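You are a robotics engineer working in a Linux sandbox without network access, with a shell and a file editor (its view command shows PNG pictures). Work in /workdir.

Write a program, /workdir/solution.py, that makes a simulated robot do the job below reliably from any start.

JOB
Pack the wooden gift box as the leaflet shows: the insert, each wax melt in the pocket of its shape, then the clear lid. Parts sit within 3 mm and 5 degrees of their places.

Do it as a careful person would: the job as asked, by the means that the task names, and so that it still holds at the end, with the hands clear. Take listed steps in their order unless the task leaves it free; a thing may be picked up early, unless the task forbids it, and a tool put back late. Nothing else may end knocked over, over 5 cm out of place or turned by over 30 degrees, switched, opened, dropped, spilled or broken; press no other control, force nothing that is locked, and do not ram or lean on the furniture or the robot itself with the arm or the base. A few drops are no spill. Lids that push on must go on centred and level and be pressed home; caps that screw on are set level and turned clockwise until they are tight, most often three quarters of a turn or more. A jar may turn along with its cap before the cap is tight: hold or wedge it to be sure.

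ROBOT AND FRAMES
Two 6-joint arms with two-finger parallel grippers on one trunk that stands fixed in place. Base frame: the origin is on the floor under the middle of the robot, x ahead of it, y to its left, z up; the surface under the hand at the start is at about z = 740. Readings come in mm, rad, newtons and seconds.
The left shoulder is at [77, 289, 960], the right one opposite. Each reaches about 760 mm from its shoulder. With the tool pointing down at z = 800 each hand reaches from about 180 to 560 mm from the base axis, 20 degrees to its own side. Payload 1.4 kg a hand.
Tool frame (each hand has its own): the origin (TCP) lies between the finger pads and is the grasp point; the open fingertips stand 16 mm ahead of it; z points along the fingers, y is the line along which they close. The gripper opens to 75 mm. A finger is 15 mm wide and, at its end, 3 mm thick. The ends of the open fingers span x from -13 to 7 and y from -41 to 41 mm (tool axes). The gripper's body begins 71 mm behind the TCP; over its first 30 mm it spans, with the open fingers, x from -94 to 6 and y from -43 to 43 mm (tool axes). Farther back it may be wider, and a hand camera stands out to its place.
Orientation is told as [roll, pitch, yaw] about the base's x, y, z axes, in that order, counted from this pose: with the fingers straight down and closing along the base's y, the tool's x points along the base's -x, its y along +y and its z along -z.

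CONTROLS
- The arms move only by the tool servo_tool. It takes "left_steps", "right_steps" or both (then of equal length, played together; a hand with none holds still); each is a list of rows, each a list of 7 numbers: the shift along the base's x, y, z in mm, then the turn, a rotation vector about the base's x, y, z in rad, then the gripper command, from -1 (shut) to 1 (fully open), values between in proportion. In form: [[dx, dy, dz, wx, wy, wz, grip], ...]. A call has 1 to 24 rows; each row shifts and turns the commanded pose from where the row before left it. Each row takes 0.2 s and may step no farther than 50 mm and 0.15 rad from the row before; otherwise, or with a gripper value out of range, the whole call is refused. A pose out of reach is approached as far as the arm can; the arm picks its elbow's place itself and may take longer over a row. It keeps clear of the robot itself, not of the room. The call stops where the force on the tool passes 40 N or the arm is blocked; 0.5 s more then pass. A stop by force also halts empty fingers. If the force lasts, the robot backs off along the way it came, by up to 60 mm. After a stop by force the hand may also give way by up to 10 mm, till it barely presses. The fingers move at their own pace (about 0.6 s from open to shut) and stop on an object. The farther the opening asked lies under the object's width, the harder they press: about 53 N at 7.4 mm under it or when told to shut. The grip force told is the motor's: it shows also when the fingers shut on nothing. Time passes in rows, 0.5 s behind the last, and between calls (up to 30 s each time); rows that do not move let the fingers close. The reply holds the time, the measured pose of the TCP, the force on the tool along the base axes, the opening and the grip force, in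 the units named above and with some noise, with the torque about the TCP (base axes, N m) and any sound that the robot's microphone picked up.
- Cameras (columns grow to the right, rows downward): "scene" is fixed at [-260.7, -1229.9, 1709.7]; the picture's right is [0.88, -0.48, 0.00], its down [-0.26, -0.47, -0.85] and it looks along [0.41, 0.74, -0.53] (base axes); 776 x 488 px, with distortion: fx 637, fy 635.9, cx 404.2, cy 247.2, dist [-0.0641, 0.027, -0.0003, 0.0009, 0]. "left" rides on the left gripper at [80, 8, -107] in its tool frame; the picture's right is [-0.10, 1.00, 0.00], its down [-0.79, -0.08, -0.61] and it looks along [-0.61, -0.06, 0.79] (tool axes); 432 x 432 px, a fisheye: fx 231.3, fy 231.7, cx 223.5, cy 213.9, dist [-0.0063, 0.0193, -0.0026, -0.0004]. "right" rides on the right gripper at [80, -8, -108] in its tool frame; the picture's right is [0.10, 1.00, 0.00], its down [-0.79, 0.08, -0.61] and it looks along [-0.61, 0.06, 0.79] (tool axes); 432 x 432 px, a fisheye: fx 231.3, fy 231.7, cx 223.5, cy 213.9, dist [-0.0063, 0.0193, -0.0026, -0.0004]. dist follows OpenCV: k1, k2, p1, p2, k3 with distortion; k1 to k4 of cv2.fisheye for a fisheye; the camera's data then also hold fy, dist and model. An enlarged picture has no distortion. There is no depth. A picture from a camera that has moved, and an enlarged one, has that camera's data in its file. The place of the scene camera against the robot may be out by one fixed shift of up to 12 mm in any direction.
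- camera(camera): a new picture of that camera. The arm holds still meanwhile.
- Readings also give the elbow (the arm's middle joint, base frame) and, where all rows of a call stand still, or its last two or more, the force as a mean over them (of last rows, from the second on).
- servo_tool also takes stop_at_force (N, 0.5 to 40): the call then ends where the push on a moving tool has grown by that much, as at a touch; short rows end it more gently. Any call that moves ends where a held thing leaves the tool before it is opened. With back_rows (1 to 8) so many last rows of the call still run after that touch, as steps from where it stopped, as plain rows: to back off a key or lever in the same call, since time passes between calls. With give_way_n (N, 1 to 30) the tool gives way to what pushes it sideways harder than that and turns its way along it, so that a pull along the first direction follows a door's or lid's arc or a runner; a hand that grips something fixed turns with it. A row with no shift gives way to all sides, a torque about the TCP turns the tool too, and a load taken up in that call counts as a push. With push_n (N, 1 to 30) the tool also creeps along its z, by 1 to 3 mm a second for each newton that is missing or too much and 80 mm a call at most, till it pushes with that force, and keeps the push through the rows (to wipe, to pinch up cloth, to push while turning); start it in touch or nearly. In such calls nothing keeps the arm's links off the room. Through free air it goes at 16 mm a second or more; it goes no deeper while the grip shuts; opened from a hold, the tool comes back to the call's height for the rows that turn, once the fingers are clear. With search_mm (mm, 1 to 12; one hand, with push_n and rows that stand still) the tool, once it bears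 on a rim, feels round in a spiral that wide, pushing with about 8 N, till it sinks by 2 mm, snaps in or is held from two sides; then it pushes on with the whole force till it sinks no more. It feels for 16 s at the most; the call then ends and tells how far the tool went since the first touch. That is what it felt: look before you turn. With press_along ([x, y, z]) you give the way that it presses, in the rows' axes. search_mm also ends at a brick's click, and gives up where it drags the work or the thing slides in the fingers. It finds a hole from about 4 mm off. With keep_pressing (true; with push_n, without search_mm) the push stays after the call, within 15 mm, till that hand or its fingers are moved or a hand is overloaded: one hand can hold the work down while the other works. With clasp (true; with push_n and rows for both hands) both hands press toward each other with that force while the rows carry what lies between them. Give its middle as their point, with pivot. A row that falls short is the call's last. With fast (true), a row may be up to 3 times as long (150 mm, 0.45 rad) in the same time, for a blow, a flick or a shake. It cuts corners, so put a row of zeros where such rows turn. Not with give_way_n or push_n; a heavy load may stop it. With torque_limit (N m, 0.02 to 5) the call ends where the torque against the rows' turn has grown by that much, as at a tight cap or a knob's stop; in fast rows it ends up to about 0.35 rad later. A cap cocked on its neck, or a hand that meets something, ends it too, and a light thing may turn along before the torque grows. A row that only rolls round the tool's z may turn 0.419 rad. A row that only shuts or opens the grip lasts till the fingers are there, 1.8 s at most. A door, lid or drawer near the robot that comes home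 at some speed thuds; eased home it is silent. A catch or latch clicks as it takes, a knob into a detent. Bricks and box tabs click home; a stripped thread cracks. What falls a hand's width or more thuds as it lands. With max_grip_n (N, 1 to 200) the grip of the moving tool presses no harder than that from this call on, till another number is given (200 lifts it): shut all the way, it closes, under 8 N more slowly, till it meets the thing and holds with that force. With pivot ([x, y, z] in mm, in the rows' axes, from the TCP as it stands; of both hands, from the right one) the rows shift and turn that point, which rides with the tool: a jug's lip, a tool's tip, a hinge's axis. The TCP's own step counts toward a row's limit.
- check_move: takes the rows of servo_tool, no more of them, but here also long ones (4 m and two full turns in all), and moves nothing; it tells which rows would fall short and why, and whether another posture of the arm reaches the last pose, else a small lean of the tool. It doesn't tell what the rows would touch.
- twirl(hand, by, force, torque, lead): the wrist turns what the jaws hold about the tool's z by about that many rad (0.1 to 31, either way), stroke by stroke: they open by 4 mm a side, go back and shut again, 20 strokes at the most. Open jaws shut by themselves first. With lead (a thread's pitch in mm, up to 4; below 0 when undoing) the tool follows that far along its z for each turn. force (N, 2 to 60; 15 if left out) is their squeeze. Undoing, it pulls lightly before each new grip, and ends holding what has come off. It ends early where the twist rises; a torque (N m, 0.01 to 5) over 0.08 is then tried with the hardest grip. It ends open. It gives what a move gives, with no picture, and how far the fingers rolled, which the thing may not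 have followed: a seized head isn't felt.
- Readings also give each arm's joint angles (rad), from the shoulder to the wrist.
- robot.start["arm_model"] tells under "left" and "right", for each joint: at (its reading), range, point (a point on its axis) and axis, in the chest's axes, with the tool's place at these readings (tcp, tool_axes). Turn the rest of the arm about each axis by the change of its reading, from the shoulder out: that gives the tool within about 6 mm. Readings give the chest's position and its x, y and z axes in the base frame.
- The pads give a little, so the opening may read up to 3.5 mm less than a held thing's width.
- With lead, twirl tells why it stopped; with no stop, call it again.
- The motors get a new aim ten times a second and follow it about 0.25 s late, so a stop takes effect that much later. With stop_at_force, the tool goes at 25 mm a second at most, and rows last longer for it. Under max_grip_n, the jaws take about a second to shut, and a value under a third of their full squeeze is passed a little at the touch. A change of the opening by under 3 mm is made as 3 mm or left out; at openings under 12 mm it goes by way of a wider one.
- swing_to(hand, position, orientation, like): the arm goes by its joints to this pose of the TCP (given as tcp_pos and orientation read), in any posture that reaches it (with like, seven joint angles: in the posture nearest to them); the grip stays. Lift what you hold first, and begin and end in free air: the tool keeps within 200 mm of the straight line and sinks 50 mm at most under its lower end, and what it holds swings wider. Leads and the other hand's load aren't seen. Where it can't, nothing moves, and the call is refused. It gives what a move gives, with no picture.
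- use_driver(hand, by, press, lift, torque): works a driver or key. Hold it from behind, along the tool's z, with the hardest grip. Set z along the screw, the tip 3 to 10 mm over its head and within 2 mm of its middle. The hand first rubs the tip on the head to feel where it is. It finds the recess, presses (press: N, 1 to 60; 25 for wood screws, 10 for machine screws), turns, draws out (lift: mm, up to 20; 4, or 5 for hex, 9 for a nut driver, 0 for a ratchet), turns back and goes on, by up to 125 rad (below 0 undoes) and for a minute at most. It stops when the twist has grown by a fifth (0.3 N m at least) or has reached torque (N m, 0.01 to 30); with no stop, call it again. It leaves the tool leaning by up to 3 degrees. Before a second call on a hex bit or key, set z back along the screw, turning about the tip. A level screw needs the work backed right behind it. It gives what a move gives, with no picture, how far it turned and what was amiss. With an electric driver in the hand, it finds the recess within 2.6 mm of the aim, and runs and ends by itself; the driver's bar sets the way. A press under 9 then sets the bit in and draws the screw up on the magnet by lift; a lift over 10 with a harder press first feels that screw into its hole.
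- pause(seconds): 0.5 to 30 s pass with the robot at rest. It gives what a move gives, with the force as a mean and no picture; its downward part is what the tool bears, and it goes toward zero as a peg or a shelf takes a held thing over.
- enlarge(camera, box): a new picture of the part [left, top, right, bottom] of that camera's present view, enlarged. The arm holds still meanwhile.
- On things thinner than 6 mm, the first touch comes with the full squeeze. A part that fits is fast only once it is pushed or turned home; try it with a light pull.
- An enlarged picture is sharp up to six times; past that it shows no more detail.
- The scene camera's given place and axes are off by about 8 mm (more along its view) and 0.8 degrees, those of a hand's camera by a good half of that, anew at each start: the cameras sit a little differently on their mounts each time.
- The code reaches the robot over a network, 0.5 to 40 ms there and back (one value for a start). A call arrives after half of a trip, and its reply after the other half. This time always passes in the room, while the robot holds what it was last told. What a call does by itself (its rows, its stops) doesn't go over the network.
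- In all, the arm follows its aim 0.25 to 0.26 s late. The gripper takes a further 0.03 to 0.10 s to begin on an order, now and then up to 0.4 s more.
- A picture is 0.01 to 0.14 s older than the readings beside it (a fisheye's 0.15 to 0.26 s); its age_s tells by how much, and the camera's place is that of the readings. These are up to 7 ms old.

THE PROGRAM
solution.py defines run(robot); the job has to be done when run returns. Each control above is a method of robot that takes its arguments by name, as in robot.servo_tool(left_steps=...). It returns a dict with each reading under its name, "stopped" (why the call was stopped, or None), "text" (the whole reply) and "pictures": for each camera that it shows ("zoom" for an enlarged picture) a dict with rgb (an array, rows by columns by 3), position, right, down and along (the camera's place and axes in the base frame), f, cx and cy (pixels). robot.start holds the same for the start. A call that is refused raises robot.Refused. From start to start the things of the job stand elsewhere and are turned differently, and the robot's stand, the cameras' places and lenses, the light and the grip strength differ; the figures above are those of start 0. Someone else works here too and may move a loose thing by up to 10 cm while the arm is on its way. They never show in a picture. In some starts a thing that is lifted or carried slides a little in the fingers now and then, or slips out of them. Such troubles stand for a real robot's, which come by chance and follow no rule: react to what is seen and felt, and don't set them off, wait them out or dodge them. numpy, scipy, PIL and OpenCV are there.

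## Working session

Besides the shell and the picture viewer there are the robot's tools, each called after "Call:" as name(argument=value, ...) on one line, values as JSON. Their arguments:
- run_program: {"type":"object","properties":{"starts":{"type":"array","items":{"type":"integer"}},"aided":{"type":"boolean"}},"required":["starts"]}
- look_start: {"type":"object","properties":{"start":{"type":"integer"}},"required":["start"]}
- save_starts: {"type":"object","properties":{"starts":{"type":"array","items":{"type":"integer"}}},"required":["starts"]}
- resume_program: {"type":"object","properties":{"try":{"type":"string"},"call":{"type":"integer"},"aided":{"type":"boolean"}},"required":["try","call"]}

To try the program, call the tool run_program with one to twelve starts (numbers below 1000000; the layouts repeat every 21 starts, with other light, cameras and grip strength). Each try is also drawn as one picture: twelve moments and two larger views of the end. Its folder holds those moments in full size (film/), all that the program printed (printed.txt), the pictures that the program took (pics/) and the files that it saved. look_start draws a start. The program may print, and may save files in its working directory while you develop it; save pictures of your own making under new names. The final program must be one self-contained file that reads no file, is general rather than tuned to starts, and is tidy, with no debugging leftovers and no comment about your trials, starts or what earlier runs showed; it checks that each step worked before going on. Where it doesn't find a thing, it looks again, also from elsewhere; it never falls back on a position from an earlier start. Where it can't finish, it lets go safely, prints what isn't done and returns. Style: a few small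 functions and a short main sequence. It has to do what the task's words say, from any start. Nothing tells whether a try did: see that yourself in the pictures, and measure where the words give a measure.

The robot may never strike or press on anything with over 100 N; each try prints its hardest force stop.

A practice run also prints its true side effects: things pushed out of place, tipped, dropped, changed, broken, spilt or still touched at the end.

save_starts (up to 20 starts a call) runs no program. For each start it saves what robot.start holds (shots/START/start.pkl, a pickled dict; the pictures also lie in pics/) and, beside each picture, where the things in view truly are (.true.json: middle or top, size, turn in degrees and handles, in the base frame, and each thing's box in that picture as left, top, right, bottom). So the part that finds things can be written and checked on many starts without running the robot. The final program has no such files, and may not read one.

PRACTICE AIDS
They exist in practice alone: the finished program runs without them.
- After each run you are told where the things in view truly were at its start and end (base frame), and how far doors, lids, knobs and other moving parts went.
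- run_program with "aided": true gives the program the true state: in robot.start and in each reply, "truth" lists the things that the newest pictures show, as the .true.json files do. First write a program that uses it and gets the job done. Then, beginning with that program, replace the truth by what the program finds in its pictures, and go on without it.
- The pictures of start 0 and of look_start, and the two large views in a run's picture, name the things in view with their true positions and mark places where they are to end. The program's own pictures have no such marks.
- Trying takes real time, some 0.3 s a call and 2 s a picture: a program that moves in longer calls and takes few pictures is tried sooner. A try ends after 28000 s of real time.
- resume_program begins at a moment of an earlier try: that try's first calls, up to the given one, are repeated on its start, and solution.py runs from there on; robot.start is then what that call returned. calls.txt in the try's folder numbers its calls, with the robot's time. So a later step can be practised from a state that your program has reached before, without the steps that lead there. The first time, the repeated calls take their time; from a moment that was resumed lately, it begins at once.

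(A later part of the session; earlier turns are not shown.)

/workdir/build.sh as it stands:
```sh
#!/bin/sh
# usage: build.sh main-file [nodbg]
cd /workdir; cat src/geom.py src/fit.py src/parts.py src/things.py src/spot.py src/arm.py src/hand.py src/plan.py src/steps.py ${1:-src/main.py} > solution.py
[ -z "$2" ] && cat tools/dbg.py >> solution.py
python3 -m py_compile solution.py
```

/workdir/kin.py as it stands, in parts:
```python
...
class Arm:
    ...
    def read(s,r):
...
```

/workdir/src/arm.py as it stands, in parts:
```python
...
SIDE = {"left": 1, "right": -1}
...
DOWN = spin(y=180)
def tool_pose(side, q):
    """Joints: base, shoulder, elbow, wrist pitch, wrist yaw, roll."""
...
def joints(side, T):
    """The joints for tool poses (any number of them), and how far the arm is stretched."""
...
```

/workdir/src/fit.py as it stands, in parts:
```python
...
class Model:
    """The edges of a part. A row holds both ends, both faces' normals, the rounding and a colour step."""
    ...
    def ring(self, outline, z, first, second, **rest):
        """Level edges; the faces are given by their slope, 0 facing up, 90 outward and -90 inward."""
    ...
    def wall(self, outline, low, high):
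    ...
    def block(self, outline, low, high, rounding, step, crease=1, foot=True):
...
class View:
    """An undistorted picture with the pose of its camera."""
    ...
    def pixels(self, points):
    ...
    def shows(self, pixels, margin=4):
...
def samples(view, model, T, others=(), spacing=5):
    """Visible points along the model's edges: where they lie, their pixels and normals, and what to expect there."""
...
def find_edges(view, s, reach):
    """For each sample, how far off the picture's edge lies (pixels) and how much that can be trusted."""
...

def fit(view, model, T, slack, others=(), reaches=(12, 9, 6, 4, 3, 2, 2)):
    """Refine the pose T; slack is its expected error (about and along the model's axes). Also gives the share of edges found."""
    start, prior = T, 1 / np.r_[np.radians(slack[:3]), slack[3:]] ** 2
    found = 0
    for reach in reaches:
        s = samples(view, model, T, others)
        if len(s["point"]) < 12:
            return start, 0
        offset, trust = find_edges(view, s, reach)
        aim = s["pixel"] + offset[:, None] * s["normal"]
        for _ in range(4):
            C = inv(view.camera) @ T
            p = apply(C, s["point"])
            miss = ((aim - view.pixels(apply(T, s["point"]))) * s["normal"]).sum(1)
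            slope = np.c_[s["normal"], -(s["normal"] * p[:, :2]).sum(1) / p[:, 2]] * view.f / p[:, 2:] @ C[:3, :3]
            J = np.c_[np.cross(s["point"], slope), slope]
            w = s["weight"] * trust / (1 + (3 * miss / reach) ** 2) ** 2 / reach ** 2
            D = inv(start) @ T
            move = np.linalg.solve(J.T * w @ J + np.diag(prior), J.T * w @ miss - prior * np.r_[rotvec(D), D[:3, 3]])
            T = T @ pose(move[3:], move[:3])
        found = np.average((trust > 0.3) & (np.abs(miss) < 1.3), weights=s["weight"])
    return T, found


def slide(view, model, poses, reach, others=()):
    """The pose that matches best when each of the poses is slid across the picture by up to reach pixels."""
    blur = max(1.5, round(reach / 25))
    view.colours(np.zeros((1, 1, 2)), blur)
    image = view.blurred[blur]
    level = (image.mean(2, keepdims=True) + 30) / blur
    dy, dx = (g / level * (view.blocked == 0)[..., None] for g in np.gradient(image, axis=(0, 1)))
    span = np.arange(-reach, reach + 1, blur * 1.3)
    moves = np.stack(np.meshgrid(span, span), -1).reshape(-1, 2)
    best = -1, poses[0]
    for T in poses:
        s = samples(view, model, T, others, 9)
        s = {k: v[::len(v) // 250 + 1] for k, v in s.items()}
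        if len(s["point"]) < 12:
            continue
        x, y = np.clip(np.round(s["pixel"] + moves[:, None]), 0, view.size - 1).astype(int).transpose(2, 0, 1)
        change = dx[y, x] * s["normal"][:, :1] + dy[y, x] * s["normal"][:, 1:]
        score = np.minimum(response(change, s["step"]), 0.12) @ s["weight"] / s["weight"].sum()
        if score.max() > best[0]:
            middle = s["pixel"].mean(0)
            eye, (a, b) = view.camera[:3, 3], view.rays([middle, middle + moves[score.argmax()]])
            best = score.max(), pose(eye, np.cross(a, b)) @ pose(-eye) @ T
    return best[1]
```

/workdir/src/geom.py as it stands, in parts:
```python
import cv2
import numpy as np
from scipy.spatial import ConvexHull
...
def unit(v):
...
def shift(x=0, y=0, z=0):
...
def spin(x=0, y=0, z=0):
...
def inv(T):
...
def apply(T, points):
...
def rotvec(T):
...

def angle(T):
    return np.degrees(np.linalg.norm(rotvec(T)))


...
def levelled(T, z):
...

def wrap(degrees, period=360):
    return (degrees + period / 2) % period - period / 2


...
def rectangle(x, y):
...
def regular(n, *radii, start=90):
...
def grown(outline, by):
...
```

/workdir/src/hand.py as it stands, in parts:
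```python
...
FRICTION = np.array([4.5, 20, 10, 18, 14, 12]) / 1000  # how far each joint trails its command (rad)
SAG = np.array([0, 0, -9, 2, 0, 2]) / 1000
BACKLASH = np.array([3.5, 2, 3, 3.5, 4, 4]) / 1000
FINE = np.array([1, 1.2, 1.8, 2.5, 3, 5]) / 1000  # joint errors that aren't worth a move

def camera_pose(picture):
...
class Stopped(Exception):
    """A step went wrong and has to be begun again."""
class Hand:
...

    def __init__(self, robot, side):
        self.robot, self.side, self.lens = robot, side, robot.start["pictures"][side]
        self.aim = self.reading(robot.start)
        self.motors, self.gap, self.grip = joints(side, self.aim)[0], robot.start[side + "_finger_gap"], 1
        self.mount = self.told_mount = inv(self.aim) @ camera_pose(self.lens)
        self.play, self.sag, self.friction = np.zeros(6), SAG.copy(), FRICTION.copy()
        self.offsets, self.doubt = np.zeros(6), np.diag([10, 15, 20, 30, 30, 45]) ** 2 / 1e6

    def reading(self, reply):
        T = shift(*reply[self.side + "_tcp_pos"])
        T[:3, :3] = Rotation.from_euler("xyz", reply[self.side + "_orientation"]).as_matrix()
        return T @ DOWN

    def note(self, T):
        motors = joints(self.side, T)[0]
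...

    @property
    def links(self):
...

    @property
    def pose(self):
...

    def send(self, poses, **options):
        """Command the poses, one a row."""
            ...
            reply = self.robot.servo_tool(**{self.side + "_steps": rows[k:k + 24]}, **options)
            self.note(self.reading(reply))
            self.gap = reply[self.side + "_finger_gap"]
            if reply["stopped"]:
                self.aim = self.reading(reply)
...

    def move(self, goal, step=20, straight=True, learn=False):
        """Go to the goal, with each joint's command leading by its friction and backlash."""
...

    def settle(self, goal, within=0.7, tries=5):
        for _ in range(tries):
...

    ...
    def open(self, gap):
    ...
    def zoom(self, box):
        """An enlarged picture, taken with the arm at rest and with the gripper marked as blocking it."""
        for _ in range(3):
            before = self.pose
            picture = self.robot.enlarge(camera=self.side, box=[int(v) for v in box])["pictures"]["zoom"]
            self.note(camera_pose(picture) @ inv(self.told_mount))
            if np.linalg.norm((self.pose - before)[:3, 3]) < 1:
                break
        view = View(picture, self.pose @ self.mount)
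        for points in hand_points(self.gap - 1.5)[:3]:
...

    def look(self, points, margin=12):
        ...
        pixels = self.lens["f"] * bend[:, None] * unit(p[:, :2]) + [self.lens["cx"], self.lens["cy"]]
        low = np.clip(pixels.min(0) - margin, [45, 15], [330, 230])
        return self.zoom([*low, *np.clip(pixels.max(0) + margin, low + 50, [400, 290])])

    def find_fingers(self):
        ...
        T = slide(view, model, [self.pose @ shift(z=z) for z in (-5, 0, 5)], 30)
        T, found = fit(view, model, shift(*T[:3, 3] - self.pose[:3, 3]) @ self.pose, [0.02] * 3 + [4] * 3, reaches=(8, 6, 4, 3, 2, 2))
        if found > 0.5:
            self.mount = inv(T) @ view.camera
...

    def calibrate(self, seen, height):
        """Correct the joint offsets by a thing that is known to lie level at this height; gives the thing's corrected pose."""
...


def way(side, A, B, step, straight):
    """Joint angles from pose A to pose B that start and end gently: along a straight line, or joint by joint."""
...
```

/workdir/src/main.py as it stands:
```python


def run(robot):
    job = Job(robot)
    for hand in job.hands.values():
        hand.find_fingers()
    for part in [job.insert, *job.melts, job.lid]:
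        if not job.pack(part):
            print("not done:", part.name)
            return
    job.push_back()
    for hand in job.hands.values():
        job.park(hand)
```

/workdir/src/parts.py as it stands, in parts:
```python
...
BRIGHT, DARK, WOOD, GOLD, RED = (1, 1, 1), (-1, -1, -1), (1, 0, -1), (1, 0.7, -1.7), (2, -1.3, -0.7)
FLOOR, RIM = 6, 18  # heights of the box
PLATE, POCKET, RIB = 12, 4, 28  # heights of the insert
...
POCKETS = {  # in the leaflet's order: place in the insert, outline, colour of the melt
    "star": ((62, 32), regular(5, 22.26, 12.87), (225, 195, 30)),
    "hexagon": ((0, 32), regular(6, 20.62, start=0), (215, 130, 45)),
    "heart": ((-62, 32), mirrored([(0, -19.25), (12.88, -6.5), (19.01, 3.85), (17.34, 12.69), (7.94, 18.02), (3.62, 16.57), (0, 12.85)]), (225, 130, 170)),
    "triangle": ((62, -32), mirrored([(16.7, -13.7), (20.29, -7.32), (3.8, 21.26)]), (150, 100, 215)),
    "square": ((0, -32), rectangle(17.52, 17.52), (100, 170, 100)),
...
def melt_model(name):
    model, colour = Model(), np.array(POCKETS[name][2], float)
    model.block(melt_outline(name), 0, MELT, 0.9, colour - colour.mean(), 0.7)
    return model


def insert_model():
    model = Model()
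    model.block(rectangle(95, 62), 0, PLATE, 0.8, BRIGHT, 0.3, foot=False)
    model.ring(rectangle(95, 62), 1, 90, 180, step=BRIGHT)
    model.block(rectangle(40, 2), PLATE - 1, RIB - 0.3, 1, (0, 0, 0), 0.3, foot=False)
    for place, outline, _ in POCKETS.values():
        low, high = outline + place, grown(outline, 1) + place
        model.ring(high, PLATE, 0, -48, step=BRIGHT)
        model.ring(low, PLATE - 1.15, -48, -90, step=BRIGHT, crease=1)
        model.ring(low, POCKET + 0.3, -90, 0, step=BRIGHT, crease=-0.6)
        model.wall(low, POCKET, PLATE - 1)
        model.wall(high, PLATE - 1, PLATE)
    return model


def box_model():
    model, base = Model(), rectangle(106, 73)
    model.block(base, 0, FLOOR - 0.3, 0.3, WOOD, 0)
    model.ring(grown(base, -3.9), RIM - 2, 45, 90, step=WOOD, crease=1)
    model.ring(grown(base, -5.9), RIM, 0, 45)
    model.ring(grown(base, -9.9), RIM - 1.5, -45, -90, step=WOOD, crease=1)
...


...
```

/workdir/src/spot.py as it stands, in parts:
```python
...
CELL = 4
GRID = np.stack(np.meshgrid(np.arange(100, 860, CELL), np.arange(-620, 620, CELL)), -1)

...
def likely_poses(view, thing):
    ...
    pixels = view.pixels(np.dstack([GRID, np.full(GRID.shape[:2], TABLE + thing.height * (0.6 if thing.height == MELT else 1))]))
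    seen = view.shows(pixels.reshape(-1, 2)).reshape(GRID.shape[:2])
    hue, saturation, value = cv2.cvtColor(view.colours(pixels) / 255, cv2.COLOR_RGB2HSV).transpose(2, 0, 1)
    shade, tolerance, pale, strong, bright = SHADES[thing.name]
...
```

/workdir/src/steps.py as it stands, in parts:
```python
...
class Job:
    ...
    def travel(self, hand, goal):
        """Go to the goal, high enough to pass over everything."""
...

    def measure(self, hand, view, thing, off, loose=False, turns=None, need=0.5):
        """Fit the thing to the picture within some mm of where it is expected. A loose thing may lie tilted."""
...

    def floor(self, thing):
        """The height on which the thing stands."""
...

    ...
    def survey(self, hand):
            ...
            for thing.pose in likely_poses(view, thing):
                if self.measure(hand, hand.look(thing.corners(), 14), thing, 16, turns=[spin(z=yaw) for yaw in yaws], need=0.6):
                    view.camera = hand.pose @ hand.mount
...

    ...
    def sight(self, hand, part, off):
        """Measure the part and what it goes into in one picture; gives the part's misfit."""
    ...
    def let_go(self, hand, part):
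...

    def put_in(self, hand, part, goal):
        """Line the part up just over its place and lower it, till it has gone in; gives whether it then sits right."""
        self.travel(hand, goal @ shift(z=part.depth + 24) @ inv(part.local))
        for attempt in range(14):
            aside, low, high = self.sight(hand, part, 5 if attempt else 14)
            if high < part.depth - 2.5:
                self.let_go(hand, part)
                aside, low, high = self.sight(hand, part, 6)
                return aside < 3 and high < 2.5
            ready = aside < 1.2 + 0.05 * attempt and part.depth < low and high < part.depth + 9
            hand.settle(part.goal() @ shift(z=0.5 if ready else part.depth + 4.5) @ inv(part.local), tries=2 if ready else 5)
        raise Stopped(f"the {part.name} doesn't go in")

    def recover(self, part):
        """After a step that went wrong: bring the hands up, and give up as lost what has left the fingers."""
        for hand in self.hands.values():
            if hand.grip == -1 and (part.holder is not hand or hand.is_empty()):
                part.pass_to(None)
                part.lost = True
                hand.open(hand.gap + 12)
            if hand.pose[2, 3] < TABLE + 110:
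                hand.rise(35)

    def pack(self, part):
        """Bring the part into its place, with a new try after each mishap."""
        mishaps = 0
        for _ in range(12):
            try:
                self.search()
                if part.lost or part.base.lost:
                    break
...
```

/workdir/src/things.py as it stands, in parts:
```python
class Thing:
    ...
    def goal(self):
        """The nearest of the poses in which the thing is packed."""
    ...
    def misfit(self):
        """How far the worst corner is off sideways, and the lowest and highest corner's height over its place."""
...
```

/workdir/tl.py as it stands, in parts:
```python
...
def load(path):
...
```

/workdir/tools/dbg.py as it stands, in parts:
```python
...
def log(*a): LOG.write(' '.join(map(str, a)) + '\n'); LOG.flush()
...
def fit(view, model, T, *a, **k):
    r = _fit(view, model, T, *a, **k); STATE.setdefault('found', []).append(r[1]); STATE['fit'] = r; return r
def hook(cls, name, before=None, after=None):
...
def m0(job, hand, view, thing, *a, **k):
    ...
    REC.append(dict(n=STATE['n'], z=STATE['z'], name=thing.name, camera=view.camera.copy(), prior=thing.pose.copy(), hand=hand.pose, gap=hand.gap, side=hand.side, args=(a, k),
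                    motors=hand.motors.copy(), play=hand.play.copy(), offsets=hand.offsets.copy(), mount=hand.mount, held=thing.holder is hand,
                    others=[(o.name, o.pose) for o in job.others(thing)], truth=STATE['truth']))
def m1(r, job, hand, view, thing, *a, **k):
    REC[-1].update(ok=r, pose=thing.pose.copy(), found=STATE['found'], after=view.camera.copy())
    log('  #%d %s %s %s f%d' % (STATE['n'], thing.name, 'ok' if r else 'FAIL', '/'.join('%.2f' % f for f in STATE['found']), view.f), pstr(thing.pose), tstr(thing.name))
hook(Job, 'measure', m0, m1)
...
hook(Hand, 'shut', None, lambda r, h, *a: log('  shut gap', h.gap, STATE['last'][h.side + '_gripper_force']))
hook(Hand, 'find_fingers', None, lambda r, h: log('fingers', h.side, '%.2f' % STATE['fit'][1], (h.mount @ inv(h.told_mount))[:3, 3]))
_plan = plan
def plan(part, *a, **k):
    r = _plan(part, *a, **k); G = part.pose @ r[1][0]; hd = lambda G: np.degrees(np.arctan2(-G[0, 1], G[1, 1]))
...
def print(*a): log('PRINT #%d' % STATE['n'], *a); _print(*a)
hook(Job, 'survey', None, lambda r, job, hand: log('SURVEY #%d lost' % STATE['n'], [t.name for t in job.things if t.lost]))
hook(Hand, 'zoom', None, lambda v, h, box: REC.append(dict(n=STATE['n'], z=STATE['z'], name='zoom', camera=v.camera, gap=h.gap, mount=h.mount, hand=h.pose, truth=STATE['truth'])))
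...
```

```bash
cd /workdir && cat > /tmp/a.py <<'E'
import sys; sys.path.insert(0,'/workdir')
import show; from show import *
G = shift(560, 37, 830) @ spin(z=47) @ spin(y=-33) @ DOWN
q0,st=joints('right',G); print(q0,st)
J=np.array([(tool_pose('right',q0+d)-G)[:3,3] for d in np.eye(6)*1e-3]); print(J.T)
o=pickle.load(open('runs/015_start3/j.pkl','rb'))
for k,r in o.items(): print(k,(r[:,:6]@J).std(0),(r[:,6:]@J).std(0),'pitch sum',r[:,1:4].sum(1).std())
print(o['ramp3'][:,:6]); 
s=pickle.load(open('shots/3/start.pkl','rb'))
for side in SIDE:
    T=shift(*s[side+'_tcp_pos']); T[:3,:3]=Rotation.from_euler('xyz',s[side+'_orientation']).as_matrix()
    print(s[side+'_joint angles'],np.round(joints(side,T@DOWN)[0],4).tolist())
print(s['arm_model']['right'])
E
python3 /tmp/a.py
```

```text
[ 0.57  1.14  0.73  0.71  0.13 -0.21] 500.6938470980206
[[-0.34 -0.11 -0.2  -0.19 -0.1  -0.03]
 [ 0.5  -0.07 -0.13 -0.12  0.14  0.03]
 [ 0.   -0.58 -0.34 -0.09  0.01  0.  ]]
step [1.14 1.15 1.65] [0.23 0.12 0.12] pitch sum 3.7173388438918638
ramp3 [0.97 0.57 1.34] [0.27 0.13 0.23] pitch sum 3.6514734866756813
ramp8 [0.83 0.55 1.83] [0.06 0.04 0.1 ] pitch sum 4.245208477771493
ease [1.16 0.5  2.24] [0.05 0.   0.05] pitch sum 6.06918335963258
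stepbig [1.11 1.16 1.37] [0.03 0.05 0.09] pitch sum 4.280876940875623
dither [1.15 0.72 3.91] [0.06 0.06 0.05] pitch sum 6.819178088833771
dither2 [1.15 0.81 3.12] [0.06 0.07 0.05] pitch sum 5.165051729291224
[[  6.25  13.11   8.93  -1.56  10.61  14.13]
 [  5.9   22.13 -11.01  18.04  14.35  12.74]
 [  4.69  26.71 -15.2   15.8   10.59  11.94]
 [  6.32  13.14   9.75  -3.07  12.86  10.57]
 [  3.    18.46  -1.57   3.1   12.23   9.39]
 [  4.58  24.63 -14.22  14.16  12.82  12.36]
 [  4.47  13.1    8.88  -2.17  12.19  10.88]
 [  5.89  16.37   3.89   4.74  10.91  13.68]
 [  6.49  22.21 -12.83  10.5   10.96  11.17]
 [  8.45  28.99 -26.55  24.86   5.38  16.28]
 [  4.88  19.2  -18.9   17.7    9.98   9.22]
 [  3.    20.68 -12.69   8.88  10.7   10.44]
 [  3.89  22.65 -17.99  18.81  11.92   8.84]
 [  4.05  19.99  -9.02  10.29  11.61   8.57]]
[0.623, 0.403, 0.0, 1.433, 1.295, 1.559, 0.609] [-0.6235, 0.4019, 1.4345, 1.2933, -0.0136, -0.6075]
[0.15, 0.326, 0.0, 1.552, 1.264, 1.56, 0.143] [0.1494, 0.327, 1.5515, 1.2637, 0.0102, 0.1444]
{'at': [0.1494, 0.32673, 0.0, 1.55125, 1.26344, 1.56102, 0.14382], 'range': [[-2.58309, 3.01942], [-1.53589, 2.05949], [0.0, 0.0], [0.03491, 3.05433], [-1.53589, 1.53589], [0.03491, 3.10669], [-2.05949, 2.05949]], 'point': [[60.0, -300.0, -40.9], [79.8, -297.0, 0.0], [79.8, -297.0, 0.0], [163.5, -284.4, 250.0], [412.4, -247.0, 233.1], [451.5, -241.1, 159.1], [412.4, -246.6, 123.8]], 'axis': [[0.0, 0.0, 1.0], [-0.1488, 0.9889, 0.0], [0.0, 0.0, 0.0], [-0.1488, 0.9889, 0.0], [-0.1488, 0.9889, 0.0], [-0.9889, -0.1488, -0.0001], [-0.0014, 0.0096, -1.0]], 'slides': [False, False, False, False, False, False, False], 'tcp': [368.2, -245.6, -7.1], 'tool_axes': [[-1.0, -0.0055, 0.0013], [-0.0055, 0.9999, 0.0096], [-0.0014, 0.0096, -1.0]]}
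```

```bash
cd /workdir && python3 - <<'E'
import re
def sub(f,a,b):
    s=open(f).read(); assert a in s,(f,a); open(f,'w').write(s.replace(a,b))
def between(f,a,b,new):
    s=open(f).read(); i=s.index(a); j=s.index(b,i) if b else len(s); open(f,'w').write(s[:i]+new+s[j:])
sub('src/geom.py','import cv2\n','from itertools import product\n\nimport cv2\n')
sub('src/geom.py','def angle(T):','''def twist(T):
    return np.r_[rotvec(T), T[:3, 3]]


def angle(T):''')
between('src/fit.py','def fit(view','def slide(','''def fit(view, model, T, centre, doubt, others=(), reaches=(12, 9, 6, 4, 3, 2, 2)):
    """Refine the pose T, which is expected at centre with this covariance. Gives the share of edges found, the pose and its covariance."""
    prior = inv(doubt)
    for reach in reaches:
        s = samples(view, model, T, others)
        if len(s["point"]) < 12:
            return 0, T, doubt
        offset, trust = find_edges(view, s, reach)
        aim = s["pixel"] + offset[:, None] * s["normal"]
        for _ in range(4):
            C = inv(view.camera) @ T
            p = apply(C, s["point"])
            miss = ((aim - view.pixels(apply(T, s["point"]))) * s["normal"]).sum(1)
            slope = np.c_[s["normal"], -(s["normal"] * p[:, :2]).sum(1) / p[:, 2]] * view.f / p[:, 2:] @ C[:3, :3]
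            J = np.c_[np.cross(s["point"], slope), slope]
            w = s["weight"] * trust / (1 + (3 * miss / reach) ** 2) ** 2 / reach ** 2
            left = inv(J.T * w @ J + prior)
            move = left @ (J.T * w @ miss - prior @ twist(inv(centre) @ T))
            T = T @ pose(move[3:], move[:3])
    return np.average((trust > 0.3) & (np.abs(miss) < 1.3), weights=s["weight"]), T, left


def spread(degrees, mm):
    return np.diag(np.r_[np.radians(degrees), mm] ** 2)


''')
sub('src/parts.py','colour - colour.mean(), 0.7)','colour - colour.mean(), 0.4)')
between('src/parts.py','def insert_model','def box_model','''def insert_model():
    model = Model()
    model.block(rectangle(95, 61.9), 0, PLATE, 0.5, BRIGHT, 0.5, foot=False)
    model.ring(rectangle(95, 62), 1, 90, 180, step=BRIGHT)
    model.block(rectangle(40, 2), PLATE - 1, RIB, 1, (0, 0, 0), 0, foot=False)
    for place, outline, _ in POCKETS.values():
        low, high = outline + place, grown(outline, 0.88) + place
        model.ring(high, PLATE, 0, -54, step=BRIGHT, crease=0.4)
        model.ring(low, PLATE - 1.25, -54, -90, step=BRIGHT, crease=1)
        model.ring(low, POCKET + 0.15, -90, 0, step=BRIGHT, crease=-0.6)
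        model.wall(low, POCKET, PLATE - 1)
        model.wall(high, PLATE - 1, PLATE)
    return model


''')
sub('src/parts.py','''    model.block(base, 0, FLOOR - 0.3, 0.3, WOOD, 0)
''','''    model.block(base, 0, FLOOR - 0.3, 0.3, WOOD, 0)
    model.tops.clear()
''')
f='src/hand.py'
sub(f,'''FINE = np''','''SLIP = np.array([1.5, 3, 3.5, 3, 2, 2]) / 1000  # scatter of where each joint stops
DOUBT = np.diag([10, 15, 20, 30, 30, 45]) ** 2 / 1e6  # of the joints' offsets
LEVEL = [0, 1, 5]  # tilts and height in a twist
FINE = np''')
between(f,'    def __init__(self, robot, side)','    def reading(','''    def __init__(self, robot, side):
        self.robot, self.side, self.lens = robot, side, robot.start["pictures"][side]
        self.aim, self.gap, self.grip = self.reading(robot.start), robot.start[side + "_finger_gap"], 1
        self.mount = inv(self.aim) @ camera_pose(self.lens)
        self.motors, self.play, self.offsets = joints(side, self.aim)[0], np.zeros(6), np.zeros(6)
        self.sag, self.friction, self.doubt = SAG, FRICTION, DOUBT

''')
between(f,'    def note(self','    @property','''    def note(self, reply):
        q, sign = reply[self.side + "_joint angles"], SIDE[self.side]
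        motors = np.array([-sign * q[0], q[1], q[3], q[4], sign * (q[5] - np.pi / 2), -sign * q[6]])
        self.play, self.motors = np.clip(self.play + motors - self.motors, -BACKLASH, BACKLASH), motors
        self.gap = reply[self.side + "_finger_gap"]

''')
sub(f,'''            self.note(self.reading(reply))
            self.gap = reply[self.side + "_finger_gap"]
''','''            self.note(reply)
''')
between(f,'    def move(self','    def settle','''    def follow(self, path, learn=False):
        """Go through the joint angles, with each joint's command leading by its friction and backlash."""
        change = path[-1] - self.links
        turn = np.sign(change) * (np.abs(change) > FINE)
        motors = np.where(turn, path - self.offsets + turn * BACKLASH, self.motors)
        lead = self.sag + turn * self.friction
        self.send([tool_pose(self.side, q + lead) for q in [*motors, motors[-1], motors[-1]]])
        if learn:
            short = np.abs(turn) * (motors[-1] - self.motors)
            self.sag = np.clip(self.sag + 0.3 * short, SAG - FRICTION, SAG + FRICTION)
            self.friction = np.clip(self.friction + 0.25 * turn * short, 0.7 * FRICTION, 1.4 * FRICTION)

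    def move(self, goal, step=20, straight=True, learn=False):
        self.follow(way(self.side, self.pose, goal, step, straight), learn)

    def correction(self, goal, part):
        """The change of the fewest joints that brings the held part to the goal, and how far the shoulder alone would leave it off."""
        aim, radius = joints(self.side, goal @ inv(part.local))[0], np.abs(part.outline).max()
        J = jacobian(self.side, aim, part.local) * np.c_[[10 + radius / 7, 10 + radius / 7, radius, 1, 1, 3]]
        off, across = J @ (self.links - aim), np.eye(6) - np.outer(unit(J[:, 1]), unit(J[:, 1]))
        choices = np.array([moving for moving in product((0, 1), repeat=6) if moving[1]])
        changes = -np.linalg.pinv(J * choices[:, None]) @ off
        cost = ((off + changes @ J.T) ** 2).sum(1) + choices @ ((across @ J * SLIP) ** 2).sum(0) + (changes ** 2).sum(1) * 300
        return changes[1 + cost[1:].argmin()], np.linalg.norm(across @ off)

    def swoop(self, change, down, learn=False):
        """Change the joints, and the shoulder so much more that the tool ends this far down."""
        lever = np.linalg.norm(self.pose[:2, 3] - [60, 300 * SIDE[self.side]]) - 20
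        change = change + [0, down / lever, 0, 0, 0, 0]
        self.follow(self.links + np.linspace(0, 1, int(np.abs(change).max() / 0.008) + 3)[:, None] * change, learn)

''')
between(f,'        for _ in range(3):\n            before','        view = View(','''        for _ in range(3):
            before, reply = self.pose, self.robot.enlarge(camera=self.side, box=[int(v) for v in box])
            self.note(reply)
            if np.linalg.norm((self.pose - before)[:3, 3]) < 1.5:
                break
''')
sub(f,'View(picture, self.pose','View(reply["pictures"]["zoom"], self.pose')
sub(f,'[45, 15], [330, 230])','[20, 15], [340, 230])'); sub(f,'[400, 290]','[415, 290]')
sub(f,'''        T, found = fit(view, model, shift(*T[:3, 3] - self.pose[:3, 3]) @ self.pose, [0.02] * 3 + [4] * 3, reaches=(8, 6, 4, 3, 2, 2))
''','''        T = shift(*T[:3, 3] - self.pose[:3, 3]) @ self.pose
        found, T, _ = fit(view, model, T, T, spread([0.02] * 3, [4] * 3), reaches=(8, 6, 4, 3, 2, 2))
''')
between(f,'    def calibrate(','def way(','''    def sway(self, T):
        """How the joints' offsets show in the tilt and height of a thing that lies level, and the covariance of these."""
        J = jacobian(self.side, self.links, inv(self.pose) @ T)[LEVEL]
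        return J, J @ (self.doubt + np.eye(6) * 0.003 ** 2) @ J.T + np.diag([0.006, 0.006, 1]) ** 2

    def calibrate(self, seen, left, height):
        """Correct the offsets by a thing that lies level at this height, seen with this covariance; gives its corrected pose."""
        relative, level = inv(self.pose) @ seen, levelled(seen, height)
        J, before = self.sway(level)
        doubt = self.doubt + np.eye(6) * 0.003 ** 2
        gain = doubt @ J.T @ inv(before)
        self.offsets = self.offsets - gain @ twist(inv(level) @ seen)[LEVEL]
        self.doubt = doubt - gain @ (before - left[np.ix_(LEVEL, LEVEL)]) @ gain.T
        return self.pose @ relative


''')
open('src/arm.py','a').write('''

def jacobian(side, q, local):
    """How each joint turns and shifts a pose that rides on the tool, in that pose's own axes."""
    T = tool_pose(side, q) @ local
    return np.array([twist(inv(T) @ tool_pose(side, q + d) @ local) for d in np.eye(6) * 1e-4]).T / 1e-4
''')
f='src/steps.py'
between(f,'    def measure(','    def floor(','''    def measure(self, hand, view, thing, off, loose=False, turns=None, need=0.6):
        """Fit the thing to the picture within some mm of where it is expected. A loose thing may lie tilted."""
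        level, eye = not loose and thing.holder is not hand, view.camera[:3, 3]
        expected = levelled(thing.pose, self.floor(thing)) if level else thing.pose
        others = [(other.model, other.pose) for other in self.others(thing)]
        turns = turns or [spin(z=k * off * (0.15 if thing.large else 0.5)) for k in range(-2, 3)]
        reach, floor = view.f * off / np.linalg.norm(expected[:3, 3] - eye), expected[2, 3]
        steps = round(np.sqrt(hand.sway(expected)[1][2, 2]) / 3.5 - 0.4) if level else 0
        starts = [expected]
        for z in floor + 7 * np.arange(-steps, steps + 1):
            slid = slide(view, thing.model, [along_sight(eye, expected, z) @ turn for turn in turns], reach, others)
            starts.append(along_sight(eye, levelled(slid, slid[2, 3]), z) if level else slid)

        def refine(T, **options):
            if not level:
                return fit(view, thing.model, T, T, spread([6, 6, 8], [5, 5, 5]), others, **options)
            centre, doubt = along_sight(eye, levelled(T, T[2, 3]), floor), spread([0, 0, 10], [20, 20, 0])
            doubt[np.ix_(LEVEL, LEVEL)] = hand.sway(centre)[1]
            return fit(view, thing.model, T, centre, doubt, others, **options)

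        found, T, left = best = max(map(refine, starts), key=lambda result: result[0])
        if 0.4 < found < 0.85:
            beside = [refine(T @ shift(*step), reaches=(5, 4, 3, 2, 2)) for step in regular(5, 1.4)]
            found, T, left = max([best, *beside], key=lambda result: result[0])
        if found < need:
            return False
        if level:
            T = hand.calibrate(T, left, floor)
            view.camera = hand.pose @ hand.mount
        thing.pose, thing.lost = T, False
        return True

''')
sub('src/geom.py','def wrap(','''def along_sight(eye, T, z):
    """The pose moved along the line from the eye to this height."""
    return shift(*(T[:3, 3] - eye) * (z - T[2, 3]) / (T[2, 3] - eye[2])) @ T


def wrap(''')
sub(f,'for yaw in yaws], need=0.6)','for yaw in yaws], need=0.68)')
between(f,'    def put_in(','    def recover(','''    def put_in(self, hand, part, goal):
        """Line the part up just over its place and lower it by the shoulder alone; gives whether it then sits right."""
        self.travel(hand, goal @ shift(z=part.depth + 24) @ inv(part.local))
        self.sight(hand, part, 14)
        for bias in (0, 0, 1.3, -1.3, 0, 2.5, -2.5):
            self.line_up(hand, part, bias)
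            hand.swoop(0, part.misfit()[2] - part.depth + 6)
            if self.sight(hand, part, 4)[2] < part.depth - 2.5:
                self.let_go(hand, part)
                aside, _, high = self.sight(hand, part, 6)
                return aside < 3 and high < 2.5
            hand.swoop(0, -8)
            self.sight(hand, part, 4)
        raise Stopped(f"the {part.name} doesn't go in")

    def line_up(self, hand, part, bias):
        """Correct by the joints' readings and check by eye, till the part hovers right. The bias shifts it along the line of sight."""
        for attempt in range(8):
            mouth = shift(*bias * unit((part.pose - hand.pose @ hand.mount)[:3, 3] * [1, 1, 0])) @ part.goal() @ shift(z=part.depth)
            within = (1.1 if part.large else 0.7) + 0.1 * attempt
            for nudges in range(8):
                change, off = hand.correction(mouth, part)
                if off < within and (nudges or part.misfit()[1] < part.depth + 11):
                    break
                hand.swoop(change, -7 if part.large else -5.5, learn=True)
            if not nudges:
                break
            self.sight(hand, part, 4)

''')
sub('src/spot.py','''    seen = view.shows(pixels.reshape(-1, 2)).reshape(GRID.shape[:2])
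''','''    seen = view.shows(pixels.reshape(-1, 2)).reshape(GRID.shape[:2]) & (np.linalg.norm(GRID - view.camera[:2, 3], axis=-1) < 420)
''')
sub('src/spot.py','np.arange(100, 860, CELL)','np.arange(140, 780, CELL)')
f='tools/dbg.py'
sub(f,"append(r[1]); STATE['fit'] = r","append(r[0]); STATE['fit'] = r")
sub(f,"'/'.join('%.2f' % f for f in STATE['found'])","'%.2f(%d)' % (max(STATE['found']), len(STATE['found']))")
sub(f,"'%.2f' % STATE['fit'][1], (h.mount @ inv(h.told_mount))[:3, 3]))","'%.2f' % STATE['fit'][0], (h.mount @ inv(inv(h.reading(h.robot.start)) @ camera_pose(h.lens)))[:3, 3]))")
sub(f,"_plan = plan\n","""def sw0(h, change, down, **k): STATE['q0'] = h.links.copy()
def sw1(r, h, change, down, **k): log('    swoop', np.round(1000 * (change + np.zeros(6))).astype(int), '%.1f' % down, 'did', np.round(1000 * (h.links - STATE['q0'])).astype(int), 'off %.1f' % STATE.get('off', 0))
hook(Hand, 'swoop', sw0, sw1)
hook(Hand, 'correction', None, lambda r, *a: STATE.update(off=r[1]))
_plan = plan
""")
sub(f,"offsets=hand.offsets.copy(),","offsets=hand.offsets.copy(), doubt=hand.doubt.copy(),")
sub(f,"log('SURVEY #%d lost' % STATE['n'], [t.name for t in job.things if t.lost])","log('SURVEY #%d lost' % STATE['n'], [t.name for t in job.things if t.lost], hand.side, hand.offsets * 1000)")
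E
./build.sh
```

```text
(no output)
```

Call:
run_program(starts=[3], aided=true)

```text
start 3: the program ran to its end; ended at 0 s after 1 calls; force stops 0; side effects: none; picture: runs/016_start3/film.png
truly, at the start (base frame, mm): cream box insert middle [521.0, -258.0, 754.0], turned -1.0 degrees; pink heart wax melt middle [287.0, -280.0, 751.0], turned 157.0 degrees; orange hexagon wax melt middle [392.0, -7.0, 751.0], turned -56.0 degrees; yellow star wax melt middle [328.0, -54.0, 751.0], turned -91.0 degrees; blue drop wax melt middle [392.0, 98.0, 751.0], turned -126.0 degrees; green square wax melt middle [385.0, -233.0, 751.0], turned 76.0 degrees; purple triangle wax melt middle [364.0, -132.0, 751.0], turned -96.0 degrees; clear ribboned lid middle [508.0, 224.0, 767.0], turned 1.0 degrees; wooden gift box middle [518.0, -25.0, 749.0], turned -90.0 degrees; mould funnel middle [373.0, 365.0, 754.0], turned -80.0 degrees; pink mould half middle [478.0, 370.0, 786.0], turned -70.0 degrees; yellow mould band middle [343.0, 465.0, 746.0], turned -99.0 degrees; leaflet middle [733.0, -23.0, 873.0], turned -90.0 degrees
truly, at the end (base frame, mm): cream box insert middle [521.0, -258.0, 754.0], turned -1.0 degrees; pink heart wax melt middle [287.0, -280.0, 751.0], turned 157.0 degrees; orange hexagon wax melt middle [392.0, -7.0, 751.0], turned -56.0 degrees; yellow star wax melt middle [328.0, -54.0, 751.0], turned -91.0 degrees; blue drop wax melt middle [392.0, 98.0, 751.0], turned -126.0 degrees; green square wax melt middle [385.0, -233.0, 751.0], turned 76.0 degrees; purple triangle wax melt middle [364.0, -132.0, 751.0], turned -96.0 degrees; clear ribboned lid middle [508.0, 224.0, 767.0], turned 1.0 degrees; wooden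 gift box middle [518.0, -25.0, 749.0], turned -90.0 degrees; mould funnel middle [373.0, 365.0, 754.0], turned -80.0 degrees; pink mould half middle [478.0, 370.0, 786.0], turned -70.0 degrees; yellow mould band middle [343.0, 465.0, 746.0], turned -99.0 degrees; leaflet middle [733.0, -23.0, 873.0], turned -90.0 degrees
  hand.find_fingers()
    ~~~~~~~~~~~~~~~~~^^
  File "solution.py", line 1110, in g
    r = f(*a, **k)
  File "solution.py", line 692, in find_fingers
    view, model = self.zoom([130, 120, 320, 260]), fingers_model(self.gap)
                  ~~~~~~~~~^^^^^^^^^^^^^^^^^^^^^^
  File "solution.py", line 1110, in g
    r = f(*a, **k)
  File "solution.py", line 673, in zoom
    self.note(reply)
    ~~~~~~~~~^^^^^^^
  File "solution.py", line 588, in note
    q, sign = reply[self.side + "_joint angles"], SIDE[self.side]
              ~~~~~^^^^^^^^^^^^^^^^^^^^^^^^^^^^^
KeyError: 'left_joint angles'
```

```bash
cd /workdir && wc runs/016*/log.txt; head -150 runs/016*/log.txt | cut -c1-140
```

```text
  40  155 1404 runs/016_start3/log.txt
Traceback (most recent call last):
  File "solution.py", line 1144, in run
    try: _run(Spy(robot))
         ~~~~^^^^^^^^^^^^
  File "solution.py", line 1068, in run
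    hand.find_fingers()
    ~~~~~~~~~~~~~~~~~^^
  File "solution.py", line 1110, in g
    r = f(*a, **k)
  File "solution.py", line 692, in find_fingers
    view, model = self.zoom([130, 120, 320, 260]), fingers_model(self.gap)
                  ~~~~~~~~~^^^^^^^^^^^^^^^^^^^^^^
  File "solution.py", line 1110, in g
    r = f(*a, **k)
  File "solution.py", line 673, in zoom
    self.note(reply)
    ~~~~~~~~~^^^^^^^
  File "solution.py", line 588, in note
    q, sign = reply[self.side + "_joint angles"], SIDE[self.side]
              ~~~~~^^^^^^^^^^^^^^^^^^^^^^^^^^^^^
KeyError: 'left_joint angles'

PRINT #1   hand.find_fingers()
    ~~~~~~~~~~~~~~~~~^^
  File "solution.py", line 1110, in g
    r = f(*a, **k)
  File "solution.py", line 692, in find_fingers
    view, model = self.zoom([130, 120, 320, 260]), fingers_model(self.gap)
                  ~~~~~~~~~^^^^^^^^^^^^^^^^^^^^^^
  File "solution.py", line 1110, in g
    r = f(*a, **k)
  File "solution.py", line 673, in zoom
    self.note(reply)
    ~~~~~~~~~^^^^^^^
  File "solution.py", line 588, in note
    q, sign = reply[self.side + "_joint angles"], SIDE[self.side]
              ~~~~~^^^^^^^^^^^^^^^^^^^^^^^^^^^^^
KeyError: 'left_joint angles'

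END calls 1 sim 0 cpu 0
```

```bash
cd /workdir && cat > tools/ed.py <<'E'
def sub(f,a,b):
    s=open(f).read(); assert a in s,(f,a); open(f,'w').write(s.replace(a,b))
def between(f,a,b,new):
    s=open(f).read(); i=s.index(a); j=s.index(b,i) if b else len(s); open(f,'w').write(s[:i]+new+s[j:])
E
PYTHONPATH=tools python3 - <<'E'
from ed import *
f='src/hand.py'
between(f,'        for _ in range(3):\n            before','        view = View(','''        for _ in range(3):
            picture = self.robot.enlarge(camera=self.side, box=[int(v) for v in box])["pictures"]["zoom"]
            if np.linalg.norm(picture["position"] - (tool_pose(self.side, self.motors) @ self.told_mount)[:3, 3]) < 0.9:
                break
            self.send([self.aim])
''')
sub(f,'View(reply["pictures"]["zoom"], self.pose','View(picture, self.pose')
sub(f,'self.mount = inv(self.aim)','self.mount = self.told_mount = inv(self.aim)')
E
./build.sh
```

```text
(no output)
```

Call:
run_program(starts=[3], aided=true)

```text
start 3: the program ran to its end; ended at 93 s after 84 calls; force stops 0; side effects: mb insert is still touched; picture: runs/017_start3/film.png
truly, at the start (base frame, mm): cream box insert middle [521.0, -258.0, 754.0], turned -1.0 degrees; pink heart wax melt middle [287.0, -280.0, 751.0], turned 157.0 degrees; orange hexagon wax melt middle [392.0, -7.0, 751.0], turned -56.0 degrees; yellow star wax melt middle [328.0, -54.0, 751.0], turned -91.0 degrees; blue drop wax melt middle [392.0, 98.0, 751.0], turned -126.0 degrees; green square wax melt middle [385.0, -233.0, 751.0], turned 76.0 degrees; purple triangle wax melt middle [364.0, -132.0, 751.0], turned -96.0 degrees; clear ribboned lid middle [508.0, 224.0, 767.0], turned 1.0 degrees; wooden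 gift box middle [518.0, -25.0, 749.0], turned -90.0 degrees; mould funnel middle [373.0, 365.0, 754.0], turned -80.0 degrees; pink mould half middle [478.0, 370.0, 786.0], turned -70.0 degrees; yellow mould band middle [343.0, 465.0, 746.0], turned -99.0 degrees; leaflet middle [733.0, -23.0, 873.0], turned -90.0 degrees
truly, at the end (base frame, mm): cream box insert middle [520.0, -24.0, 779.0], turned -90.0 degrees; pink heart wax melt middle [287.0, -280.0, 751.0], turned 157.0 degrees; orange hexagon wax melt middle [392.0, -7.0, 751.0], turned -56.0 degrees; yellow star wax melt middle [328.0, -54.0, 751.0], turned -91.0 degrees; blue drop wax melt middle [392.0, 98.0, 751.0], turned -126.0 degrees; green square wax melt middle [385.0, -233.0, 751.0], turned 76.0 degrees; purple triangle wax melt middle [364.0, -132.0, 751.0], turned -96.0 degrees; clear ribboned lid middle [508.0, 224.0, 767.0], turned 1.0 degrees; wooden gift box middle [518.0, -25.0, 749.0], turned -90.0 degrees; mould funnel middle [373.0, 365.0, 754.0], turned -80.0 degrees; yellow mould band middle [343.0, 465.0, 746.0], turned -99.0 degrees; pink mould half middle [478.0, 370.0, 786.0], turned -70.0 degrees; leaflet middle [733.0, -23.0, 873.0], turned -90.0 degrees; red mould band middle [343.0, 565.0, 746.0], turned -85.0 degrees; steel mould foot middle [458.0, 515.0, 757.0], turned -90.0 degrees; blue mould band middle [373.0, 665.0, 746.0], turned -78.0 degrees
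on.py", line 1020, in pack
    elif self.put_in(self.use(side), part, target):
         ~~~~~~~~~~~^^^^^^^^^^^^^^^^^^^^^^^^^^^^^^
  File "solution.py", line 1110, in g
    r = f(*a, **k)
  File "solution.py", line 971, in put_in
    hand.swoop(0, part.misfit()[2] - part.depth + 6)
    ~~~~~~~~~~^^^^^^^^^^^^^^^^^^^^^^^^^^^^^^^^^^^^^^
  File "solution.py", line 1110, in g
    r = f(*a, **k)
  File "solution.py", line 644, in swoop
    change = change + [0, down / lever, 0, 0, 0, 0]
             ~~~~~~~^~~~~~~~~~~~~~~~~~~~~~~~~~~~~~~
TypeError: unsupported operand type(s) for +: 'int' and 'list'
```

```bash
cd /workdir && wc runs/017*/log.txt; head -130 runs/017*/log.txt | cut -c1-140
```

```text
  95 1101 6413 runs/017_start3/log.txt
fingers left 0.88 [-3.3  1.   4.7]
fingers right 0.98 [-3.7  4.6  6.6]
PACK #2 t0 insert
  #7 box ok 0.85(13) f360 [511.3 -22.4 741.2] yaw -88.0 tilt 0.2 true [518.0, -25.0] z740.0 yaw -90.0 tilt 0
  #8 insert FAIL 0.28(4) f855 [712. 128. 740.] yaw 0.0 tilt 0.0 true [521.0, -258.0] z740.0 yaw -1.0 tilt 0
  #11 lid ok 0.77(9) f371 [491.7 228.3 739.8] yaw -176.8 tilt 0.1 true [508.0, 224.0] z740.0 yaw 1.0 tilt 0
  #12 hexagon FAIL 0.17(4) f1146 [ 564. -104.  740.] yaw 0.0 tilt 0.0 true [392.0, -7.0] z740.0 yaw -56.0 tilt 0
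  #13 hexagon FAIL 0.22(2) f1130 [452.  68. 740.] yaw 0.0 tilt 0.0 true [392.0, -7.0] z740.0 yaw -56.0 tilt 0
  #14 hexagon FAIL 0.19(2) f1534 [540.  72. 740.] yaw 0.0 tilt 0.0 true [392.0, -7.0] z740.0 yaw -56.0 tilt 0
  #15 heart FAIL 0.30(2) f1578 [536. 232. 740.] yaw 0.0 tilt 0.0 true [287.0, -280.0] z740.0 yaw 157.0 tilt 0
  #16 heart FAIL 0.32(2) f1350 [476. 232. 740.] yaw 0.0 tilt 0.0 true [287.0, -280.0] z740.0 yaw 157.0 tilt 0
  #17 heart FAIL 0.16(2) f934 [488. 408. 740.] yaw 0.0 tilt 0.0 true [287.0, -280.0] z740.0 yaw 157.0 tilt 0
  #18 drop ok 0.96(2) f928 [377.9  99.8 739.8] yaw -124.8 tilt 0.1 true [392.0, 98.0] z740.0 yaw -126.0 tilt 0
SURVEY #18 lost ['insert', 'star', 'hexagon', 'heart', 'triangle', 'square'] left [-0.  -0.7 10.6 64.5 32.1 19. ]
  #21 star ok 0.85(7) f892 [318.9 -54.  740.1] yaw 55.5 tilt 0.1 true [328.0, -54.0] z740.0 yaw -91.0 tilt 0
  #22 hexagon ok 0.92(2) f1241 [383.9  -3.9 740.1] yaw 6.1 tilt 0.0 true [392.0, -7.0] z740.0 yaw -56.0 tilt 0
  #23 heart FAIL 0.31(2) f1611 [552. 236. 740.] yaw 0.0 tilt 0.0 true [287.0, -280.0] z740.0 yaw 157.0 tilt 0
  #24 heart FAIL 0.28(2) f1266 [440. 368. 740.] yaw 0.0 tilt 0.0 true [287.0, -280.0] z740.0 yaw 157.0 tilt 0
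  #25 heart FAIL 0.30(4) f1004 [540. 456. 740.] yaw 0.0 tilt 0.0 true [287.0, -280.0] z740.0 yaw 157.0 tilt 0
SURVEY #25 lost ['insert', 'heart', 'triangle', 'square'] left [-0.  -0.3 13.7 66.2 33.7 11.2]
  #30 insert FAIL 0.16(8) f496 [ 600. -404.  740.] yaw 175.0 tilt 0.0 true [521.0, -258.0] z740.0 yaw -1.0 tilt 0
  #33 insert ok 0.85(11) f430 [ 529.8 -257.7  740.2] yaw 0.0 tilt 0.1 true [521.0, -258.0] z740.0 yaw -1.0 tilt 0
  #34 triangle ok 0.91(2) f916 [ 365.2 -135.2  740. ] yaw 25.2 tilt 0.0 true [364.0, -132.0] z740.0 yaw -96.0 tilt 0
  #35 square ok 0.99(2) f907 [ 392.9 -235.6  740.1] yaw 77.0 tilt 0.0 true [385.0, -233.0] z740.0 yaw 76.0 tilt 0
SURVEY #35 lost ['heart'] right [ -0.   -3.4  -7.2 -19.5 -14.3  -1.9]
  #38 heart ok 0.80(7) f1036 [ 297.3 -282.8  739.9] yaw 158.4 tilt 0.0 true [287.0, -280.0] z740.0 yaw 157.0 tilt 0
SURVEY #38 lost [] right [ -0.   -2.9  -8.4 -18.5 -13.4  -3.2]
 plan right width 31 lean 15 head 90>2 
PICK #38 t39 right insert  
  #46 insert ok 0.92(2) f192 [ 528.2 -258.7  740. ] yaw -0.1 tilt 0.0 true [521.0, -258.0] z740.0 yaw -1.0 tilt 0
  settle x3 [-1.7  0.2 -0.1] 0.5deg F [-4.9  0.6  0.1]
  #55 insert ok 0.90(2) f233 [ 529.1 -257.6  740.3] yaw -0.4 tilt 0.1 true [521.0, -258.0] z740.0 yaw -1.0 tilt 0
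  settle x3 [-0.4 -0.3  0.5] 0.1deg F [-2.8  1.1 -0.6]
  #63 insert ok 0.91(2) f231 [ 529.3 -258.3  740. ] yaw -0.5 tilt 0.1 true [521.0, -258.0] z740.0 yaw -1.0 tilt 0
  shut gap 30.1 54.1
  #66 insert ok 0.86(2) f233 [ 524.6 -258.5  757.2] yaw -0.6 tilt 1.0 true [519.0, -258.0] z758.0 yaw -2.0 tilt 1
 plan right width 30 lean 15 head 90>2 
PUT_IN #66 t68 right insert 
  #71 insert ok 0.90(2) f234 [512.2 -23.3 779.9] yaw -88.1 tilt 0.5 true [506.0, -24.0] z777.0 yaw -89.0 tilt 1
  #71 box FAIL 0.34(2) f234 [511.3 -22.4 741.2] yaw -88.0 tilt 0.2 true [518.0, -25.0] z740.0 yaw -90.0 tilt 0
  #72 box ok 0.73(7) f100 [524.2 -24.  740.1] yaw -89.1 tilt 0.0 true [518.0, -25.0] z740.0 yaw -90.0 tilt 0
  misfit 13.8 32.8 34.2 [ -0.8 -12.   33.5] [0.5 0.1 1. ]
    swoop [-14  46   0 -68   0   3] -7.0 did [-14  30   0 -66   0   0] off 18.4
  #74 insert ok 0.89(2) f234 [525.6 -22.7 766.5] yaw -88.9 tilt 2.4 true [520.0, -24.0] z761.0 yaw -90.0 tilt 3
  #74 box ok 0.98(2) f234 [524.6 -22.5 740.1] yaw -88.8 tilt 0.1 true [518.0, -25.0] z740.0 yaw -90.0 tilt 0
  misfit 1.4 15.6 24.6 [ 0.2  1.1 20.1] [ 2.2  1.3 -0.2]
    swoop [ 0 19 -6  0  5 -2] -7.0 did [ 0  0  0 -2 14  0] off 1.8
    swoop [ 0 15  0  0 -9 -4] -7.0 did [ 0  0  0 -2 -6  0] off 2.1
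  #77 insert ok 0.88(2) f234 [525.8 -20.7 766.1] yaw -88.8 tilt 2.7 true [519.0, -23.0] z759.0 yaw -90.0 tilt 3
  #77 box ok 0.98(2) f234 [525.3 -22.4 740.1] yaw -88.8 tilt 0.1 true [518.0, -25.0] z740.0 yaw -90.0 tilt 0
  misfit 1.8 14.4 24.8 [-1.5  0.6 19.6] [ 2.1  1.7 -0.1]
    swoop [ 0 15  0  0 -4 -4] -7.0 did [ 0  0  0  0 -7  0] off 1.3
  #84 insert ok 0.89(2) f234 [526.7 -21.9 766. ] yaw -88.9 tilt 2.7 true [520.0, -24.0] z760.0 yaw -90.0 tilt 3
  #84 box ok 0.97(2) f234 [525.4 -22.2 740.1] yaw -88.8 tilt 0.1 true [518.0, -25.0] z740.0 yaw -90.0 tilt 0
  misfit 1.8 14.9 24.9 [-0.2  1.6 19.9] [ 2.4  1.4 -0.1]
Traceback (most recent call last):
  File "solution.py", line 1144, in run
    try: _run(Spy(robot))
         ~~~~^^^^^^^^^^^^
  File "solution.py", line 1070, in run
    if not job.pack(part):
           ~~~~~~~~^^^^^^
  File "solution.py", line 1110, in g
    r = f(*a, **k)
  File "solution.py", line 1020, in pack
    elif self.put_in(self.use(side), part, target):
         ~~~~~~~~~~~^^^^^^^^^^^^^^^^^^^^^^^^^^^^^^
  File "solution.py", line 1110, in g
    r = f(*a, **k)
  File "solution.py", line 971, in put_in
    hand.swoop(0, part.misfit()[2] - part.depth + 6)
    ~~~~~~~~~~^^^^^^^^^^^^^^^^^^^^^^^^^^^^^^^^^^^^^^
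  File "solution.py", line 1110, in g
    r = f(*a, **k)
  File "solution.py", line 644, in swoop
    change = change + [0, down / lever, 0, 0, 0, 0]
             ~~~~~~~^~~~~~~~~~~~~~~~~~~~~~~~~~~~~~~
TypeError: unsupported operand type(s) for +: 'int' and 'list'

PRINT #84 on.py", line 1020, in pack
    elif self.put_in(self.use(side), part, target):
         ~~~~~~~~~~~^^^^^^^^^^^^^^^^^^^^^^^^^^^^^^
  File "solution.py", line 1110, in g
    r = f(*a, **k)
  File "solution.py", line 971, in put_in
    hand.swoop(0, part.misfit()[2] - part.depth + 6)
    ~~~~~~~~~~^^^^^^^^^^^^^^^^^^^^^^^^^^^^^^^^^^^^^^
  File "solution.py", line 1110, in g
    r = f(*a, **k)
  File "solution.py", line 644, in swoop
    change = change + [0, down / lever, 0, 0, 0, 0]
             ~~~~~~~^~~~~~~~~~~~~~~~~~~~~~~~~~~~~~~
TypeError: unsupported operand type(s) for +: 'int' and 'list'

END calls 84 sim 93 cpu 15
```

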